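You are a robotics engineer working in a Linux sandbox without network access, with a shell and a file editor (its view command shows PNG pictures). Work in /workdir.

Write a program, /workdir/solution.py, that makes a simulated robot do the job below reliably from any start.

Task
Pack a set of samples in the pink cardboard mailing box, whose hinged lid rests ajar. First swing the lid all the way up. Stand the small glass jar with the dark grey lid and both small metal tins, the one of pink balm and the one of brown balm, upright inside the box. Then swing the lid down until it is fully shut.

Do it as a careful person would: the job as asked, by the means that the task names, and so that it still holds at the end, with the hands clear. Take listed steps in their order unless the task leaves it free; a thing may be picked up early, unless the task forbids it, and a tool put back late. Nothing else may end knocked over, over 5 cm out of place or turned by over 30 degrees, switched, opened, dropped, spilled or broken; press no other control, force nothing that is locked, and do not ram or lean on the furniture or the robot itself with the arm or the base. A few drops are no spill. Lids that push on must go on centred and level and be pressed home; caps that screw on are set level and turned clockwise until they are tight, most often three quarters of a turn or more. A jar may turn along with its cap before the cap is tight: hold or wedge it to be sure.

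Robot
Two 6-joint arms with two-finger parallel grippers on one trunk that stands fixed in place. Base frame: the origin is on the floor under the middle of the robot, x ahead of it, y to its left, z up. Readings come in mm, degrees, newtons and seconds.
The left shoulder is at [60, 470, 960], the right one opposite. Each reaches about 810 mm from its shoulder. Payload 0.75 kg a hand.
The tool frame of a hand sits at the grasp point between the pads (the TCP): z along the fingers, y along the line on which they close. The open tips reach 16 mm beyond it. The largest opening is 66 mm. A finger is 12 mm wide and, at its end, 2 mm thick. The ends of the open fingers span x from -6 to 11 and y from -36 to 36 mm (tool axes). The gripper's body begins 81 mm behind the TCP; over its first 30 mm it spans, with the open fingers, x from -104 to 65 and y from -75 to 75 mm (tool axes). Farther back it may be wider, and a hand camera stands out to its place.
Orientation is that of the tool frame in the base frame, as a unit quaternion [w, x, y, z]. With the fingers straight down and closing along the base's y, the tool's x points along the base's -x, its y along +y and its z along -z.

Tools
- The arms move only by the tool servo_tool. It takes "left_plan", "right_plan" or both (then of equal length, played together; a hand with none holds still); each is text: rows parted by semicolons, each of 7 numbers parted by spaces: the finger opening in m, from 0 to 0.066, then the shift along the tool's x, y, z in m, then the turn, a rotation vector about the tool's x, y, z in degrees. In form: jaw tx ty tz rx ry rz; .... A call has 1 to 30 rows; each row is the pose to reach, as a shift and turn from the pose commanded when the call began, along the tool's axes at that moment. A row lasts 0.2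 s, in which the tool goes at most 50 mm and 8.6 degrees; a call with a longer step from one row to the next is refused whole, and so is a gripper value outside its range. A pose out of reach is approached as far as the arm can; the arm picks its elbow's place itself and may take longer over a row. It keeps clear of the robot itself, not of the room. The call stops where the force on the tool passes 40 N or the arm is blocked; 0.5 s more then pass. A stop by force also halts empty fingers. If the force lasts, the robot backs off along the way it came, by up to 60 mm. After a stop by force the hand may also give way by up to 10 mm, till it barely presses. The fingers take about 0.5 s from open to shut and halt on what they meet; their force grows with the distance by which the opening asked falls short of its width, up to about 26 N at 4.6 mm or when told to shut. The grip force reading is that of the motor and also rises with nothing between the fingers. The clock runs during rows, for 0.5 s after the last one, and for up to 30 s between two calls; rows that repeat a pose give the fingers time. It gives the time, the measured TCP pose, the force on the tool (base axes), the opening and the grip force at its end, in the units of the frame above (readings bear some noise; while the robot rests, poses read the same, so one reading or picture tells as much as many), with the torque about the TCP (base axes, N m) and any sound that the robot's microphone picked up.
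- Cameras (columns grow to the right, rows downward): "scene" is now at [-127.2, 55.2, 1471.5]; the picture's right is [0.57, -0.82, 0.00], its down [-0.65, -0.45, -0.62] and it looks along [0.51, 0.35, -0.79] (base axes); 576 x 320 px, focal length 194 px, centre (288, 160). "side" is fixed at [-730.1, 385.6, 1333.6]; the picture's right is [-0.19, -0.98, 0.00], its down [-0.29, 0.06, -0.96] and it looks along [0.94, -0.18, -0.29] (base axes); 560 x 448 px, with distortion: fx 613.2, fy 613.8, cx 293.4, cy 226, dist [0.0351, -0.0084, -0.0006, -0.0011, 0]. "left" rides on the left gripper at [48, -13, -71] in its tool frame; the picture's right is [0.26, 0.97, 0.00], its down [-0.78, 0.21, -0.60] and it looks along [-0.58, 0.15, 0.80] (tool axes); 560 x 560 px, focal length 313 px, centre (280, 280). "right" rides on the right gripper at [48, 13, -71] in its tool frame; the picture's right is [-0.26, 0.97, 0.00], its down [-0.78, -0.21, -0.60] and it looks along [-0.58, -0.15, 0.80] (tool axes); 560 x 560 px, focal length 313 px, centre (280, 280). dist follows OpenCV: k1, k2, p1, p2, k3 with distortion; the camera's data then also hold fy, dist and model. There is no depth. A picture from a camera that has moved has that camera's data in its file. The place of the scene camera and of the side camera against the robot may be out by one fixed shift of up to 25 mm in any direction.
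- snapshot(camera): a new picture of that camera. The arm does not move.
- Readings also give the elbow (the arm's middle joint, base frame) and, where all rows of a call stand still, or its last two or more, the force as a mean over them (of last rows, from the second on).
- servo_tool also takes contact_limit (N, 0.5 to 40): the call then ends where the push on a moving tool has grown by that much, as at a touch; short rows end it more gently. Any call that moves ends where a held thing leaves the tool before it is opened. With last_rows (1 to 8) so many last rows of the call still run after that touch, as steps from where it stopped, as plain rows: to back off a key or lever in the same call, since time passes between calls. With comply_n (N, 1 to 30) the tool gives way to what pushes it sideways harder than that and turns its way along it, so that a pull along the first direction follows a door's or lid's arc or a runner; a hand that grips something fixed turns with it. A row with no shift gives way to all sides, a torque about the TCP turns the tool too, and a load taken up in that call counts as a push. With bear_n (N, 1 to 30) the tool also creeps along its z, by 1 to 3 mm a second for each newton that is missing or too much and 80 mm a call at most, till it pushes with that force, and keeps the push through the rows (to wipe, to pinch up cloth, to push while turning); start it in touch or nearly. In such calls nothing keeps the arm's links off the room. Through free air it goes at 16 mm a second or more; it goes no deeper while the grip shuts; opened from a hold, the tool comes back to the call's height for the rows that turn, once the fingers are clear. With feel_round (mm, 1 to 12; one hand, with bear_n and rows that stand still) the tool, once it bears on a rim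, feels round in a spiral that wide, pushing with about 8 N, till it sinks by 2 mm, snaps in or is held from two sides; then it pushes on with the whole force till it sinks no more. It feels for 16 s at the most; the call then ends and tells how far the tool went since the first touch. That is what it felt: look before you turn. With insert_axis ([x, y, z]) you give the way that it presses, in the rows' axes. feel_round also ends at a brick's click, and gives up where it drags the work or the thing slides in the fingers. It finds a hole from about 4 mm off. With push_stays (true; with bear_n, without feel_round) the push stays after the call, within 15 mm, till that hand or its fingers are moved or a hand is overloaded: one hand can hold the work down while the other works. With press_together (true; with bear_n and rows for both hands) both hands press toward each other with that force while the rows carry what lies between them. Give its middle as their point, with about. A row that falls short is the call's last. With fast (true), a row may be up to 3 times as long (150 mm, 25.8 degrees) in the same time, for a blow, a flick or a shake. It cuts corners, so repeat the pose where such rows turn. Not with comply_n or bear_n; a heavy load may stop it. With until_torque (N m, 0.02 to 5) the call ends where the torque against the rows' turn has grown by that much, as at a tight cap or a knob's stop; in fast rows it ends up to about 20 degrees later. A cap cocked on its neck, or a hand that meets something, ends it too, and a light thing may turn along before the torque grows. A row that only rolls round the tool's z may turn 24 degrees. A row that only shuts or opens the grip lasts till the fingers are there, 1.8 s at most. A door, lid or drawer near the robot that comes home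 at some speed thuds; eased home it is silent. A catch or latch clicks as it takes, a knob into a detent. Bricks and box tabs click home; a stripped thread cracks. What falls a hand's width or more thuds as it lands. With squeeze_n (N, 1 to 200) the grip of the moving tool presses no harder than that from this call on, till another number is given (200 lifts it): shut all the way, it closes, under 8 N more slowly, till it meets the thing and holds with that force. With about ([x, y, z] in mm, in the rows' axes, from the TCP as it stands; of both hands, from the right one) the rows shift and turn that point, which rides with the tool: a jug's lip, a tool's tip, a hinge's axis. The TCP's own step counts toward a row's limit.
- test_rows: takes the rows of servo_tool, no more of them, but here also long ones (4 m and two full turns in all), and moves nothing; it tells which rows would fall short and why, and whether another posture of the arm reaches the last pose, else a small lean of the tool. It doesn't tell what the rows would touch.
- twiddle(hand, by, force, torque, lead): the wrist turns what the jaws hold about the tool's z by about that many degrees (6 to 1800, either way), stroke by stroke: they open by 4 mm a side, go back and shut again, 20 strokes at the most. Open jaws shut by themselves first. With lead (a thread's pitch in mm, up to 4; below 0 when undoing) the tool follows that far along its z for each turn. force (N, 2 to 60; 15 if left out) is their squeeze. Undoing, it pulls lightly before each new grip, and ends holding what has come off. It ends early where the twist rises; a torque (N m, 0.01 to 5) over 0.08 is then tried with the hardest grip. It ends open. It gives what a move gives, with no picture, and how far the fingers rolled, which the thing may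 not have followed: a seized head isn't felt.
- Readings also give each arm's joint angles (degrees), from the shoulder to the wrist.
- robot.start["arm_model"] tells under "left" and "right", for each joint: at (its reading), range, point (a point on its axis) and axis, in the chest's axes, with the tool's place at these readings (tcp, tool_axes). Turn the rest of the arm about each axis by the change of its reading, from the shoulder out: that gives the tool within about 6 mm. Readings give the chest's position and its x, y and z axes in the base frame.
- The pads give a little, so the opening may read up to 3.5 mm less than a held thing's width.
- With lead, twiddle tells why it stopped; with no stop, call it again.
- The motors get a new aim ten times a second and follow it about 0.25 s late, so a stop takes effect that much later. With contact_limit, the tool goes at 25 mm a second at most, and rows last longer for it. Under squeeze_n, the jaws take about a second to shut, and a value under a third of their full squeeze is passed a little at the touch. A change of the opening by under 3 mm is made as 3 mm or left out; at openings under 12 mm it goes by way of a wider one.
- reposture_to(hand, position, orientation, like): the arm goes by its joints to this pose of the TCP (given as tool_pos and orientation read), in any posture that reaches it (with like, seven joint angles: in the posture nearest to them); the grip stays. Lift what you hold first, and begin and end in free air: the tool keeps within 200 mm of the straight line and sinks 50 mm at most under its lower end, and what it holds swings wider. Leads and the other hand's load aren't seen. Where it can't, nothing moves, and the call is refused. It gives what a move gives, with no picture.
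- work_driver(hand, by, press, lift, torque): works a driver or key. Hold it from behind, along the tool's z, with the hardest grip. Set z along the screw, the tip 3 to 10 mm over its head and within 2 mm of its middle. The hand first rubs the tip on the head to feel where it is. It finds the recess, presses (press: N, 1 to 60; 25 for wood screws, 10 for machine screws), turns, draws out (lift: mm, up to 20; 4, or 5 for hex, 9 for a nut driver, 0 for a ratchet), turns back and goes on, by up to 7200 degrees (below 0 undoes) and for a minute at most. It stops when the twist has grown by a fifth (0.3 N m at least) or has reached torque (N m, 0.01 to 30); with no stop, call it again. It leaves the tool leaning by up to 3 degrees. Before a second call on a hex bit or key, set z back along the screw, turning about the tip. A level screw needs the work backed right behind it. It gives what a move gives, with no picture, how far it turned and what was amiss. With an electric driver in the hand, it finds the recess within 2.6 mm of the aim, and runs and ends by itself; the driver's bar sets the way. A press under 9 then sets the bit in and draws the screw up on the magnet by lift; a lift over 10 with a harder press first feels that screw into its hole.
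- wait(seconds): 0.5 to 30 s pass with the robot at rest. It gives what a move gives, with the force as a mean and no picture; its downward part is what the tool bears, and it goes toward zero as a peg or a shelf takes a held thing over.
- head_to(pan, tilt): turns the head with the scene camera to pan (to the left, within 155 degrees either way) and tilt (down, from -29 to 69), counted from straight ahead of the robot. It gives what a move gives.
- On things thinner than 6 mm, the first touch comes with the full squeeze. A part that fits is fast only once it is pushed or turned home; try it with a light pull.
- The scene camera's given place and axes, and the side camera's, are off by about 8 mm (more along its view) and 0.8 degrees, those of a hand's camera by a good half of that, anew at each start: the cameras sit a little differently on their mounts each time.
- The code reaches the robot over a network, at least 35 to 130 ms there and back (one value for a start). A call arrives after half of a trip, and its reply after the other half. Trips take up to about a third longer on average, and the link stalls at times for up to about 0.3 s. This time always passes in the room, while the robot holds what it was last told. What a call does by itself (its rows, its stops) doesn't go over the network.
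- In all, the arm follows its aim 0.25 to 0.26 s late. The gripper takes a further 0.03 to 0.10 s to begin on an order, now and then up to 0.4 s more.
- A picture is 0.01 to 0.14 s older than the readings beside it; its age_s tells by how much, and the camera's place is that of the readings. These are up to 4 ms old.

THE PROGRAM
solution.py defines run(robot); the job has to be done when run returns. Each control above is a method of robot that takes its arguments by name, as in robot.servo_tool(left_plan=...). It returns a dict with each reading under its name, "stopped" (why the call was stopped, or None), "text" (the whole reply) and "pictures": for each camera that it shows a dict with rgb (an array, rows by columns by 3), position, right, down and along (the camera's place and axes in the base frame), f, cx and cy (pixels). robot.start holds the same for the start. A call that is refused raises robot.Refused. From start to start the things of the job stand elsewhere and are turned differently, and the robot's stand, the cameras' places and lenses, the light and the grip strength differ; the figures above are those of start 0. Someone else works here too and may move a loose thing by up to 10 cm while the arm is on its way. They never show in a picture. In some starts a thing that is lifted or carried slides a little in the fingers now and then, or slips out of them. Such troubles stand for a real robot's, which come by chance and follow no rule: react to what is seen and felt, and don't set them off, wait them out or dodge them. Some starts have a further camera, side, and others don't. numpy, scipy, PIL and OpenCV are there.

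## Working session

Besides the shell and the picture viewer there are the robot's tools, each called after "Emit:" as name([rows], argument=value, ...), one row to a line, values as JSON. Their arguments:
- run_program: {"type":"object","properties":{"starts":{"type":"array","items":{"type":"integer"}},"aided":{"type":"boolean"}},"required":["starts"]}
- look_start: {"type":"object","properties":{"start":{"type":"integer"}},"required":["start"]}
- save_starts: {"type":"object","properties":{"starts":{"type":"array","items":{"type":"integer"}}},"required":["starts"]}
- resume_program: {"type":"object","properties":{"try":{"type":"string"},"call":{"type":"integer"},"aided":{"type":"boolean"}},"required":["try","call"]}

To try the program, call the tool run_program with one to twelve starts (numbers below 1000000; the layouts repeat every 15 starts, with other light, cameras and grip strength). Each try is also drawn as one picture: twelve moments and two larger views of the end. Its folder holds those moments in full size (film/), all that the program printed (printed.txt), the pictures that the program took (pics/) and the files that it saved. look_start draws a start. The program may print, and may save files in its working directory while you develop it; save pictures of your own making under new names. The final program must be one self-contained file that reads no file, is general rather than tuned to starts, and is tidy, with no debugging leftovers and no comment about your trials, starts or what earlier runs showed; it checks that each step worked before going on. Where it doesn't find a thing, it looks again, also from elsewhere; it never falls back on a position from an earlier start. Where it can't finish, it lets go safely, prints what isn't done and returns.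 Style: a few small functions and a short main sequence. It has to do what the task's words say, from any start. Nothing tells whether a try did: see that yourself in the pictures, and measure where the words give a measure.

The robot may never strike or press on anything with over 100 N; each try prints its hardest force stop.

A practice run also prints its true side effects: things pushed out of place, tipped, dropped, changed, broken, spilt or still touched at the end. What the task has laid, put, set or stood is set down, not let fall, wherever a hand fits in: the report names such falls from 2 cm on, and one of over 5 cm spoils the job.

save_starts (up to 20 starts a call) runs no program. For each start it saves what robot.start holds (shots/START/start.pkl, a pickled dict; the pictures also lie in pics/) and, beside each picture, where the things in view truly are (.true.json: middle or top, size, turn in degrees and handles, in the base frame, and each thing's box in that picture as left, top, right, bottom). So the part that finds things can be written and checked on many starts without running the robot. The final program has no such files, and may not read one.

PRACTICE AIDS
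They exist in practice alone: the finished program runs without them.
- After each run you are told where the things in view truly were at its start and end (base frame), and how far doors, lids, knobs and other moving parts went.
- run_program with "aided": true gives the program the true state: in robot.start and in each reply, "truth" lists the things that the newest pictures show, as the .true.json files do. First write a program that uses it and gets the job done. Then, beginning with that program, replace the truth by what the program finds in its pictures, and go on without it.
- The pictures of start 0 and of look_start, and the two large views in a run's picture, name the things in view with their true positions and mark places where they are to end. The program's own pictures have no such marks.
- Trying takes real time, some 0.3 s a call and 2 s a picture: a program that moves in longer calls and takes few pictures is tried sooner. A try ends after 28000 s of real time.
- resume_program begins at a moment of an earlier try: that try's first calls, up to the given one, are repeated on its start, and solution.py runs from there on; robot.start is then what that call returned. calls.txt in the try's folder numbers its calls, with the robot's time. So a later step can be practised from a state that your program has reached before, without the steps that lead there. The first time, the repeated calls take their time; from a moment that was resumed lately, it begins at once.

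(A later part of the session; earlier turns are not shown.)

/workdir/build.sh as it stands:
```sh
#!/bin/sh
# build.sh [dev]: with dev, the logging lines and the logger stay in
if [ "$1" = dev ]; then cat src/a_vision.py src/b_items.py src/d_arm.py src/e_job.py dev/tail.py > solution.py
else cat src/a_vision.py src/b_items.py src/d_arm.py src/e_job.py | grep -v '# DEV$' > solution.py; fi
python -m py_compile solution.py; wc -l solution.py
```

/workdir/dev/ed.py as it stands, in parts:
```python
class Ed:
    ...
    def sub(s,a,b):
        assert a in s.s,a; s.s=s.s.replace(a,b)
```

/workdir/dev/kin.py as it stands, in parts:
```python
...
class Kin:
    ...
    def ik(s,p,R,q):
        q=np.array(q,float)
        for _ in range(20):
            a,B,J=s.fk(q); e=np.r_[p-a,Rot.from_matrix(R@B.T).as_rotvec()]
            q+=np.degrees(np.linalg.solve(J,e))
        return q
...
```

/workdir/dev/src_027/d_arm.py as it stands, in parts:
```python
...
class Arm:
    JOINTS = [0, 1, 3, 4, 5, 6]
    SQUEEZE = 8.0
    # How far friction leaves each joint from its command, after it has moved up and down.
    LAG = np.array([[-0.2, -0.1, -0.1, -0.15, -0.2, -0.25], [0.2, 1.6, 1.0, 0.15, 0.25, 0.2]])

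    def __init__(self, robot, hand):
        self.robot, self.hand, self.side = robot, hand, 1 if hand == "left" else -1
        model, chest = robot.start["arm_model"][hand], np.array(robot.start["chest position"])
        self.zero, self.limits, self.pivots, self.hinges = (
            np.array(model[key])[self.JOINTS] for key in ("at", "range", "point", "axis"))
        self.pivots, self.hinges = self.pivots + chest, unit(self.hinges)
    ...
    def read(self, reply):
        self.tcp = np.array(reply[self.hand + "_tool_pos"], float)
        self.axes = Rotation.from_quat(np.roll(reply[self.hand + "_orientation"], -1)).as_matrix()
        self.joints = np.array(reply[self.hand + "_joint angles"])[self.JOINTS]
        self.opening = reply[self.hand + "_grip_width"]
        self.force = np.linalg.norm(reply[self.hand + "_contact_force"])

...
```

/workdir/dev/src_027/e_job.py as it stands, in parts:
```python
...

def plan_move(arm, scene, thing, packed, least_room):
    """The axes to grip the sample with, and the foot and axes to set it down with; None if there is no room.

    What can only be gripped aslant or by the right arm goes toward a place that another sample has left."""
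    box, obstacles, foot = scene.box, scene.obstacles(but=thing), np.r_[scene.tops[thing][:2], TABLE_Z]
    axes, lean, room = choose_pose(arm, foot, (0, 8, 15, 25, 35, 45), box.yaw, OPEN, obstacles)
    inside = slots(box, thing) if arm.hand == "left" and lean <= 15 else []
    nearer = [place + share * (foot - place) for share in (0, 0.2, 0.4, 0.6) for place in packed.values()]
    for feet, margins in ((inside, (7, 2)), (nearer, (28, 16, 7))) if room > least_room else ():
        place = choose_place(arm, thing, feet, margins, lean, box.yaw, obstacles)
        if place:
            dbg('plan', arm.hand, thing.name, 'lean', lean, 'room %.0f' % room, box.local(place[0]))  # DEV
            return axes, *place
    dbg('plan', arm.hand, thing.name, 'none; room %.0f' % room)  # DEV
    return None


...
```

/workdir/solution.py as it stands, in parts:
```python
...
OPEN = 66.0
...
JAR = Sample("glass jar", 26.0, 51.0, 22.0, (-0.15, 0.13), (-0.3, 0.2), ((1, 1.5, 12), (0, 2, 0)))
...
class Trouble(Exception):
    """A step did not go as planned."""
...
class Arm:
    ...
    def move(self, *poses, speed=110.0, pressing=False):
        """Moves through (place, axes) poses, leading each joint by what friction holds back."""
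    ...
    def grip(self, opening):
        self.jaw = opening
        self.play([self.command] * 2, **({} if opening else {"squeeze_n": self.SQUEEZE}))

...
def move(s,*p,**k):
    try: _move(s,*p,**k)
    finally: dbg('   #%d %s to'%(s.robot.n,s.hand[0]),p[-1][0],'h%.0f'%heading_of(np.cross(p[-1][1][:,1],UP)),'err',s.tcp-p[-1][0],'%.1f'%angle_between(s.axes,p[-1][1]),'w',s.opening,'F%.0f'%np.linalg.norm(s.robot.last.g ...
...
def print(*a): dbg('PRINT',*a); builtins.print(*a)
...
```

```bash
cd /workdir && python - <<'E'
import sys; sys.path.insert(0,'dev')
from ed import Ed
with Ed('src/d_arm.py') as e:
    e.sub('    SQUEEZE = 8.0\n','    SQUEEZE = 8.0           # N, a gentle grip that is ample for the weight of a sample\n')
with Ed('src/e_job.py') as e:
    e.sub('''def plan_move(arm, scene, thing, packed, least_room):''','''def plan_move(arm, scene, thing, packed, least_room):''')
E
./build.sh && grep -n 'dbg\|DEV\|SEEN\|pickle\|open(' solution.py; awk 'length>120 {print FILENAME": "FNR": "length}' solution.py; python - <<'E'
import ast,re
s=open('/workdir/solution.py').read(); t=ast.parse(s)
names=[n.name for n in ast.walk(t) if isinstance(n,(ast.FunctionDef,ast.ClassDef))]+[x.id for n in t.body if isinstance(n,ast.Assign) for x in n.targets if isinstance(x,ast.Name)]
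print('unused:',[n for n in names if len(re.findall(r'\b'+n+r'\b',s))<2])
print('longest:',sorted(((n.end_lineno-n.lineno+1,n.name) for n in ast.walk(t) if isinstance(n,ast.FunctionDef)),reverse=True)[:6])
E
sed -n '/^def travel/,/^def go_high/p;/^def feel_down/,/^# ------/p;/^def holds/,/^# -------.*the lid/p' solution.py
```

```text
1015 solution.py
unused: ['run']
longest: [(28, 'move'), (25, 'fit_mount'), (23, 'fetch'), (22, 'travel'), (20, 'survey'), (20, 'fit_edges')]
def travel(arm, goal, obstacles, held=None, inward=0.0):
    """Goes up, then across to above goal, as low as is clear for the hand and what it holds.

    As far as there is room, the way up slants away from the table's near edge by inward."""
    def at(height, poses):
        return [(np.r_[tcp[:2], height], axes) for tcp, axes in poses]

    def clear(pose):
        hanging = pose[0] - (GRIP_HEIGHT + SLIDE) * UP
        return hand_gap(obstacles, pose, arm.opening) > 15 and (not held or sample_gap(obstacles, held, hanging) > 15)

    starts = [(arm.tcp + [shift, 0, 0], arm.axes) for shift in np.arange(inward, 0, -5)]
    start = next((s for s in starts if clear(s) and arm.reaches(s[0] + 110 * UP, s[1])), (arm.tcp, arm.axes))
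    way = route(arm, *goal)
    path = spread_poses([start, *way], 100)
    heights = np.arange(max(goal[0][2], TABLE_Z + GRIP_HEIGHT + SLIDE + 15), LOOK_Z, 8)
    height = next((z for z in heights if all(map(clear, at(z, path)))), LOOK_Z)
    if arm.tcp[2] < height:
        arm.move(*at(height, [start]), speed=70)
    if held:
        check_grip(arm, held)
    arm.move(*at(height, way))


def go_high(arm, tcp, axes):
def feel_down(arm, tcp, axes, depth, speed=30.0, push=18.0):
    """Lowers the hand from tcp in short steps until it halts or is slowed by this push (N), and eases off."""
    height = tcp[2]
    for step in range(math.ceil(depth / 5)):
        before, height = arm.tcp[2], min(height, arm.tcp[2]) - 5
        with suppress(Trouble):
            arm.move((np.r_[tcp[:2], height], axes), speed=speed, pressing=True)
        if step and before - arm.tcp[2] < (4.6 if arm.force > push else 1.5):
            break
    arm.move((arm.tcp, arm.axes), pressing=True)


# ---------------------------------------------------------------- looking
def holds(arm):
    return arm.jaw == 0 and arm.opening > 34


def check_grip(arm, thing):
    if not holds(arm) or arm.opening > 2 * thing.radius + 4:
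        raise Trouble(f"the {thing.name} is not in the fingers")


def pick(arm, thing, top, axes, obstacles):
    """Closes in on the sample, looking again at each step, and grips it. Returns where it stood."""
    top = np.r_[top[:2], TABLE_Z + thing.height]
    travel(arm, grip_pose(top - thing.height * UP, axes, 140), obstacles)
    for back, span in ((140, 28), (68, 16), (24, 10)):
        arm.move(grip_pose(top - thing.height * UP, axes, back), speed=70)
        view = arm.look()
        seen = find_sample(view, thing, top, span, least=0.65)
        if seen is not None and np.linalg.norm((seen - top)[:2]) < 1.5 * span:
            top = seen
        elif back > 30 or not thing.has_colour(view, top):
            raise Trouble(f"the {thing.name} is not where it was")
    arm.move(grip_pose(top - thing.height * UP, axes), speed=40)
    arm.grip(0)
    check_grip(arm, thing)
    return np.r_[top[:2], arm.tcp[2] - GRIP_HEIGHT]


def carry(arm, thing, box, foot, axes, obstacles):
    """Takes the held sample to above foot, keeping it about as far in over the table as the box stands."""
    travel(arm, grip_pose(foot, axes), obstacles, thing, inward=min(box.foot[0] - 25 - arm.tcp[0], 35))


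def set_down(arm, thing, foot, axes):
    """Lowers the held sample step by step until it is borne, lets go and lifts the hand off it."""
    tcp = grip_pose(foot, axes)[0]
    arm.move((tcp + SLIDE * UP, axes), speed=45, pressing=True)
    if arm.tcp[2] > tcp[2] + SLIDE + 12:
        raise Trouble(f"the {thing.name} met something on its way down")
    feel_down(arm, tcp + SLIDE * UP, axes, SLIDE + 20)
    arm.grip(release_opening(thing))
    arm.move((arm.tcp + 70 * UP, axes), speed=50)
    arm.jaw = OPEN


def aim_into_box(arm, thing, box, slot, axes, obstacles):
    """Carries the sample to where the camera has the whole box ahead, and measures the slot from there."""
    lean = math.degrees(math.acos(min(-axes[2, 2], 1)))
    end = np.sign(box.local(box.foot + axes[:, 0])[1])
    carry(arm, thing, box, box.point([0, end * (56 + 1.5 * lean), WALL]), axes, obstacles)
    view = arm.look()
    held = arm.tcp + axes @ PAD_MIDDLE + RING * (thing.radius + 2) - GRIP_HEIGHT * UP
    view.hide(np.vstack([held - SLIDE * UP, held + thing.height * UP]))
    return recheck_box(view, box, 24, 1).point(box.local(slot))


def plan_move(arm, scene, thing, packed, least_room):
    """The axes to grip the sample with, and the foot and axes to set it down with; None if there is no room.

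    What can only be gripped aslant or by the right arm goes toward a place that another sample has left."""
    box, obstacles, foot = scene.box, scene.obstacles(but=thing), np.r_[scene.tops[thing][:2], TABLE_Z]
    axes, lean, room = choose_pose(arm, foot, (0, 8, 15, 25, 35, 45), box.yaw, OPEN, obstacles)
    inside = slots(box, thing) if arm.hand == "left" and lean <= 15 else []
    nearer = [place + share * (foot - place) for share in (0, 0.2, 0.4, 0.6) for place in packed.values()]
    for feet, margins in ((inside, (7, 2)), (nearer, (28, 16, 7))) if room > least_room else ():
        place = choose_place(arm, thing, feet, margins, lean, box.yaw, obstacles)
        if place:
            return axes, *place
    return None


def move_sample(arm, scene, thing, grip_axes, foot, axes):
    """Takes the sample to foot, or back to its place if the way fails. Returns where it stood."""
    obstacles = scene.obstacles(but=thing)
    stood = pick(arm, thing, scene.tops[thing], grip_axes, obstacles)
    try:
        if scene.box.holds(foot):
            foot = aim_into_box(arm, thing, scene.box, foot, axes, obstacles)
            arm.move((np.r_[grip_pose(foot, axes)[0][:2], arm.tcp[2]], axes), speed=80)
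        else:
            foot = np.r_[foot[:2], stood[2]]
            carry(arm, thing, scene.box, foot, axes, obstacles)
        check_grip(arm, thing)
        set_down(arm, thing, foot, axes)
    except Trouble:
        if holds(arm):
            carry(arm, thing, scene.box, stood, grip_axes, obstacles)
            set_down(arm, thing, stood, grip_axes)
        raise
    return stood


def fetch(arms, scene, thing, packed, least_room):
    """Moves the sample with the first arm that has room for it, and tells whether that worked."""
    for arm in arms:
        plan = plan_move(arm, scene, thing, packed, least_room)
        if plan:
            break
    else:
        return False
    try:
        if arm is not arms[0]:
            park(arms[0])
            go_high(arm, np.r_[scene.tops[thing][:2] - [60, 0], LOOK_Z + 60], tool())
        stood = move_sample(arm, scene, thing, *plan)
        if scene.box.holds(plan[1]):
            packed[thing] = stood
        return True
    except Trouble as trouble:
        print("Trying again:", trouble)
        let_go(arm)
        return False
    finally:
        if arm is not arms[0]:
            park(arm)


def let_go(arm):
    """Lowers what the hand still holds until it is borne, opens the fingers and draws them back."""
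    with suppress(Trouble):
        if holds(arm):
            feel_down(arm, arm.tcp, arm.axes, arm.tcp[2] - TABLE_Z - GRIP_HEIGHT + 5)
    with suppress(Trouble):
        if arm.opening > 25:
            arm.grip(OPEN)
        arm.move((arm.within_reach(arm.tcp + 50 * unit(UP - arm.axes[:, 2]), arm.axes), arm.axes), pressing=True)
        arm.grip(OPEN)


def pack(arms, box):
    """Brings in one sample after the other until all were set down in the box and are seen standing there."""
    packed = {}             # where each sample that was set down in the box had stood
    failures = dict.fromkeys(SAMPLES, 0)
    for _ in range(14):
        scene = survey(arms[0], box)
        box = scene.box
        inside = [thing for thing, top in scene.tops.items() if box.holds(top)]
        missing = [thing for thing in SAMPLES if thing not in packed or thing not in inside]
        if not missing:
            return box
        standing = [thing for thing in missing if thing in scene.tops and failures[thing] < 6]
        if not standing:
            break
        thing = min(standing, key=lambda t: failures[t] // 2)
        packed.pop(thing, None)
        if not fetch(arms, scene, thing, packed, -2 * max(failures[thing] - 1, 0)):
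            failures[thing] += 1
    raise Trouble("not set upright in the box: " + ", ".join(thing.name for thing in missing))


# ---------------------------------------------------------------- the lid
```

```bash
cd /workdir && python - <<'E'
import sys; sys.path.insert(0,'dev')
from ed import Ed
with Ed('src/e_job.py') as e:
    e.sub('for _ in range(14):\n        scene','for _ in range(20):\n        scene')
    e.sub('failures[thing] < 6]','failures[thing] < 8]')
    e.sub('-2 * max(failures[thing] - 1, 0)','-2 * np.clip(failures[thing] - 1, 0, 4)')
E
cat > dev/force_drop.py <<'E'

# dev only: the first time each tin hangs over the box, open the fingers there
_set_down=set_down; DROPPED=set(); RNG=np.random.default_rng()
def set_down(arm,thing,foot,axes):
    if thing!=JAR and thing not in DROPPED and arm.tcp[2]>860 and foot[1]>240:
        DROPPED.add(thing); arm.move((arm.tcp+[RNG.uniform(-22,22),0,0],axes)); arm.grip(OPEN); raise Trouble('test drop')
    _set_down(arm,thing,foot,axes)
E
./build.sh dev && cat dev/force_drop.py >> solution.py && python dev/t_smoke.py | cut -c1-40
```

```text
1069 solution.py
34 ['      TRUE tin1 [400. 264. 774.] 54
```

Emit:
run_program(starts=[13,11,4], aided=true)

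```text
start 13: the program ran to its end; ended at 521 s after 349 calls; force stops 0; side effects: balm tin was dropped, not set down; balm tin was dropped, not set down; balm tin was let fall 9 cm into its place; balm tin was let fall 11 cm into its place; picture: runs/029_start13/film.png
truly, at the start (base frame, mm): pink mailer lid middle [403.0, 330.0, 847.0], turned to 29.3 degrees (shut 0.0, open 130.0); sample jar middle [360.0, 110.0, 774.0], turned -90.0 degrees; pink mailer inside top [400.0, 330.0, 753.0], turned -90.0 degrees; balm tin middle [359.0, 33.0, 771.0], turned 167.0 degrees; balm tin middle [403.0, 174.0, 771.0], turned 80.0 degrees; glass cleaner spray trigger middle [430.0, -253.0, 975.0], turned to -0.0 degrees (shut 0.0, open 20.0); glass cleaner spray middle [430.0, -290.0, 885.0], turned -90.0 degrees; card reader middle [480.0, -460.0, 761.0], turned -78.0 degrees; pink mailer middle [400.0, 330.0, 780.0], turned -90.0 degrees; eye shadow palette lid middle [556.0, 546.0, 805.0], turned to 105.0 degrees (shut 0.0, open 125.0); eye shadow palette middle [500.0, 540.0, 756.0], turned -84.0 degrees; airbrush compressor vent valve middle [643.0, -150.0, 939.0], turned to 0.0 degrees (shut 0.0, open 90.0); lid middle [360.0, 110.0, 795.0], turned -90.0 degrees; bulb mirror middle [740.0, 470.0, 985.0], turned -90.0 degrees; card reader charger middle [730.0, -450.0, 768.0], turned -90.0 degrees; lip gloss middle [480.0, 690.0, 802.0], turned -90.0 degrees
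truly, at the end (base frame, mm): pink mailer lid middle [526.0, 351.0, 866.0], turned to 130.0 degrees (shut 0.0, open 130.0); sample jar middle [416.0, 413.0, 777.0], turned -101.0 degrees; pink mailer inside top [416.0, 361.0, 753.0], turned -95.0 degrees; balm tin middle [412.0, 356.0, 774.0], turned -93.0 degrees; balm tin middle [416.0, 289.0, 774.0], turned -80.0 degrees; glass cleaner spray trigger middle [430.0, -253.0, 975.0], turned to -0.0 degrees (shut 0.0, open 20.0); lid middle [416.0, 413.0, 798.0], turned -101.0 degrees; glass cleaner spray middle [430.0, -290.0, 885.0], turned -90.0 degrees; pink mailer middle [416.0, 361.0, 780.0], turned -95.0 degrees; card reader middle [480.0, -460.0, 761.0], turned -78.0 degrees; eye shadow palette lid middle [556.0, 546.0, 805.0], turned to 105.0 degrees (shut 0.0, open 125.0); eye shadow palette middle [500.0, 540.0, 756.0], turned -84.0 degrees; lip gloss middle [480.0, 690.0, 802.0], turned -90.0 degrees; lip gloss middle [450.0, 730.0, 802.0], turned -90.0 degrees
truly, parts that move: pink mailer lid turns from 0 (shut) to 130 (open) degrees: 29.3 at the start, 29.3 to 130 on the way, 130 at the end; glass cleaner spray trigger turns from 0 (shut) to 20 (open) degrees: -0 at the start, -0 to -0 on the way, -0 at the end; eye shadow palette lid turns from 0 (shut) to 125 (open) degrees: 105 at the start, 105 to 105 on the way, 105 at the end; airbrush compressor vent valve turns from 0 (shut) to 90 (open) degrees: 0 at the start, 0 to 0 on the way, 0 at the end; bulb mirror power switch slides from 0 (shut) to 18 (open) mm: 0 at the start, 0 to 0 on the way, 0 at the end; airbrush air slider slides from 0 (shut) to 18 (open) mm: 0 at the start, 0 to 0 on the way, 0 at the end; airbrush compressor power switch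 slides from 0 (shut) to 18 (open) mm: 0 at the start, 0 to 0 on the way, 0 at the end
Trying again: test drop
Trying again: the tin of brown balm is not where it was
Trying again: test drop
Trying again: the tin of brown balm is not in the fingers
Trying again: the tin of brown balm is not in the fingers
Trying again: the tin of brown balm is not in the fingers
Trying again: the tin of brown balm is not in the fingers
Trying again: the tin of brown balm is not in the fingers
Trying again: the tin of brown balm is not in the fingers
Not done: pack the samples, shut the lid (not set upright in the box: tin of brown balm).

start 11: the program ran to its end; ended at 404 s after 276 calls; force stops 0; side effects: balm tin was dropped, not set down; balm tin was dropped, not set down; balm tin was let fall 11 cm into its place; balm tin was let fall 8 cm into its place; picture: runs/029_start11/film.png
truly, at the start (base frame, mm): pink mailer lid middle [403.0, 330.0, 847.0], turned to 29.3 degrees (shut 0.0, open 130.0); sample jar middle [360.0, 110.0, 774.0], turned -90.0 degrees; pink mailer inside top [400.0, 330.0, 753.0], turned -90.0 degrees; balm tin middle [379.0, 46.0, 771.0], turned -1.0 degrees; balm tin middle [442.0, 183.0, 771.0], turned -64.0 degrees; glass cleaner spray trigger middle [430.0, -253.0, 975.0], turned to -0.0 degrees (shut 0.0, open 20.0); glass cleaner spray middle [430.0, -290.0, 885.0], turned -90.0 degrees; card reader middle [480.0, -460.0, 761.0], turned -78.0 degrees; pink mailer middle [400.0, 330.0, 780.0], turned -90.0 degrees; airbrush compressor vent valve middle [643.0, -150.0, 939.0], turned to 0.0 degrees (shut 0.0, open 90.0); lid middle [360.0, 110.0, 795.0], turned -90.0 degrees; eye shadow palette lid middle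 [556.0, 546.0, 805.0], turned to 105.0 degrees (shut 0.0, open 125.0); eye shadow palette middle [500.0, 540.0, 756.0], turned -84.0 degrees; card reader charger middle [730.0, -450.0, 768.0], turned -90.0 degrees; airbrush compressor power switch middle [596.0, -111.0, 898.0], slid to 0.0 (shut 0.0, open 18.0)
truly, at the end (base frame, mm): pink mailer lid middle [398.0, 325.0, 812.0], turned to -0.0 degrees (shut 0.0, open 130.0); sample jar middle [397.0, 378.0, 777.0], turned -75.0 degrees; balm tin middle [405.0, 322.0, 774.0], turned -179.0 degrees; balm tin middle [399.0, 264.0, 774.0], turned -14.0 degrees; lid middle [397.0, 378.0, 798.0], turned -75.0 degrees; pink mailer middle [404.0, 325.0, 780.0], turned -90.0 degrees; eye shadow palette lid middle [556.0, 546.0, 805.0], turned to 105.0 degrees (shut 0.0, open 125.0); eye shadow palette middle [500.0, 540.0, 756.0], turned -84.0 degrees; glass cleaner spray trigger middle [430.0, -253.0, 975.0], turned to -0.0 degrees (shut 0.0, open 20.0); lip gloss middle [480.0, 690.0, 802.0], turned -90.0 degrees; glass cleaner spray middle [430.0, -290.0, 885.0], turned -90.0 degrees; lip gloss middle [450.0, 730.0, 802.0], turned -90.0 degrees; bulb mirror middle [740.0, 470.0, 985.0], turned -90.0 degrees; lip gloss middle [480.0, 770.0, 802.0], turned -90.0 degrees; bulb mirror power switch middle [666.0, 619.0, 800.0], slid to 0.0 (shut 0.0, open 18.0); card reader middle [480.0, -460.0, 761.0], turned -78.0 degrees
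truly, parts that move: pink mailer lid turns from 0 (shut) to 130 (open) degrees: 29.3 at the start, -0 to 130 on the way, -0 at the end; glass cleaner spray trigger turns from 0 (shut) to 20 (open) degrees: -0 at the start, -0 to -0 on the way, -0 at the end; airbrush compressor vent valve turns from 0 (shut) to 90 (open) degrees: 0 at the start, 0 to 0 on the way, 0 at the end; eye shadow palette lid turns from 0 (shut) to 125 (open) degrees: 105 at the start, 105 to 105 on the way, 105 at the end; airbrush compressor power switch slides from 0 (shut) to 18 (open) mm: 0 at the start, 0 to 0 on the way, 0 at the end; bulb mirror power switch slides from 0 (shut) to 18 (open) mm: 0 at the start, 0 to 0 on the way, 0 at the end; airbrush air slider slides from 0 (shut) to 18 (open) mm: 0 at the start, 0 to 0 on the way, 0 at the end
Trying again: test drop
Trying again: the tin of brown balm is not where it was
Trying again: test drop
Done: the samples stand in the box and its lid is shut.

start 4: the program ran to its end; ended at 671 s after 485 calls; force stops 5, the hardest at 43 N; side effects: balm tin tipped; mailer was pushed out of place; balm tin was dropped, not set down; balm tin was let fall 9 cm into its place; picture: runs/029_start4/film.png
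truly, at the start (base frame, mm): pink mailer lid middle [353.0, 380.0, 847.0], turned to 29.3 degrees (shut 0.0, open 130.0); sample jar middle [310.0, 160.0, 774.0], turned -90.0 degrees; pink mailer inside top [350.0, 380.0, 753.0], turned -90.0 degrees; balm tin middle [310.0, 20.0, 771.0], turned -90.0 degrees; balm tin middle [292.0, 231.0, 771.0], turned 128.0 degrees; glass cleaner spray trigger middle [380.0, -203.0, 975.0], turned to -0.0 degrees (shut 0.0, open 20.0); card reader middle [430.0, -410.0, 761.0], turned -78.0 degrees; glass cleaner spray middle [380.0, -240.0, 885.0], turned -90.0 degrees; pink mailer middle [350.0, 380.0, 780.0], turned -90.0 degrees; card reader charger middle [680.0, -400.0, 768.0], turned -90.0 degrees; eye shadow palette lid middle [506.0, 596.0, 805.0], turned to 105.0 degrees (shut 0.0, open 125.0); lid middle [310.0, 160.0, 795.0], turned -90.0 degrees; eye shadow palette middle [450.0, 590.0, 756.0], turned -84.0 degrees; airbrush compressor vent valve middle [593.0, -100.0, 939.0], turned to 0.0 degrees (shut 0.0, open 90.0); bulb mirror middle [690.0, 520.0, 985.0], turned -90.0 degrees
truly, at the end (base frame, mm): pink mailer lid middle [450.0, 475.0, 866.0], turned to 130.0 degrees (shut 0.0, open 130.0); sample jar middle [324.0, 462.0, 777.0], turned -46.0 degrees; pink mailer inside top [357.0, 416.0, 753.0], turned -57.0 degrees; balm tin middle [369.0, 447.0, 773.0], turned -114.0 degrees; balm tin middle [429.0, 379.0, 774.0], turned 137.0 degrees; lid middle [324.0, 462.0, 798.0], turned -46.0 degrees; glass cleaner spray trigger middle [380.0, -203.0, 975.0], turned to -0.0 degrees (shut 0.0, open 20.0); pink mailer middle [357.0, 416.0, 780.0], turned -57.0 degrees; glass cleaner spray middle [380.0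, -240.0, 885.0], turned -90.0 degrees; card reader middle [430.0, -410.0, 761.0], turned -78.0 degrees; eye shadow palette lid middle [506.0, 596.0, 805.0], turned to 105.0 degrees (shut 0.0, open 125.0); eye shadow palette middle [450.0, 590.0, 756.0], turned -84.0 degrees; lip gloss middle [430.0, 740.0, 802.0], turned -90.0 degrees; lip gloss middle [400.0, 780.0, 802.0], turned -90.0 degrees
truly, parts that move: pink mailer lid turns from 0 (shut) to 130 (open) degrees: 29.3 at the start, 29.3 to 130 on the way, 130 at the end; glass cleaner spray trigger turns from 0 (shut) to 20 (open) degrees: -0 at the start, -0 to -0 on the way, -0 at the end; eye shadow palette lid turns from 0 (shut) to 125 (open) degrees: 105 at the start, 105 to 105 on the way, 105 at the end; airbrush compressor vent valve turns from 0 (shut) to 90 (open) degrees: 0 at the start, 0 to 0 on the way, 0 at the end; bulb mirror power switch slides from 0 (shut) to 18 (open) mm: 0 at the start, 0 to 0 on the way, 0 at the end; airbrush air slider slides from 0 (shut) to 18 (open) mm: 0 at the start, 0 to 0 on the way, 0 at the end; airbrush compressor power switch slides from 0 (shut) to 18 (open) mm: 0 at the start, 0 to 0 on the way, 0 at the end; mirror table blushers drawer slides from 0 (shut) to 330 (open) mm: 0 at the start, 0 to 0 on the way, 0 at the end
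Trying again: the tin of pink balm is not where it was
Trying again: test drop
Trying again: test drop
Trying again: the tin of brown balm is not in the fingers
Trying again: the tin of brown balm is not in the fingers
Trying again: the tin of brown balm is not in the fingers
Trying again: the left arm was stopped: stopped in row 4 (left hand): the force on the tool passed its limit at 40 N (the readings are from after the stop); the commanded pose is now the measured one
Trying again: the left arm was stopped: stopped in row 6 (left hand): the force on the tool passed its limit at 40 N (the readings are from after the stop); the commanded pose is now the measured one
Trying again: the tin of brown balm is not in the fingers
Trying again: the tin of brown balm is not in the fingers
Trying again: the left arm was stopped: stopped in row 4 (left hand): the force on the tool passed its limit at 42 N (the readings are from after the stop); the commanded pose is now the measured one
Trying again: the left arm was stopped: stopped in row 4 (left hand): the force on the tool passed its limit at 43 N (the readings are from after the stop); the commanded pose is now the measured one
Trying again: the left arm was stopped: stopped in row 4 (left hand): the force on the tool passed its limit at 43 N (the readings are from after the stop); the commanded pose is now the measured one
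Trying again: the tin of brown balm is not in the fingers
Not done: pack the samples, shut the lid (not set upright in the box: tin of pink balm, tin of brown balm).
```

```bash
cd /workdir && ls && ls runs | tail -20
```

```text
__pycache__
build.sh
dev
pics
runs
shots
solution.py
src
start0
024_start228
024_start3
025_start108
025_start112
025_start135
025_start211
025_start6
025_start8
026_start228
027_start302
027_start304
027_start305
028_start108
028_start228
028_start304
028_start6
028_start8
029_start11
029_start13
029_start4
```

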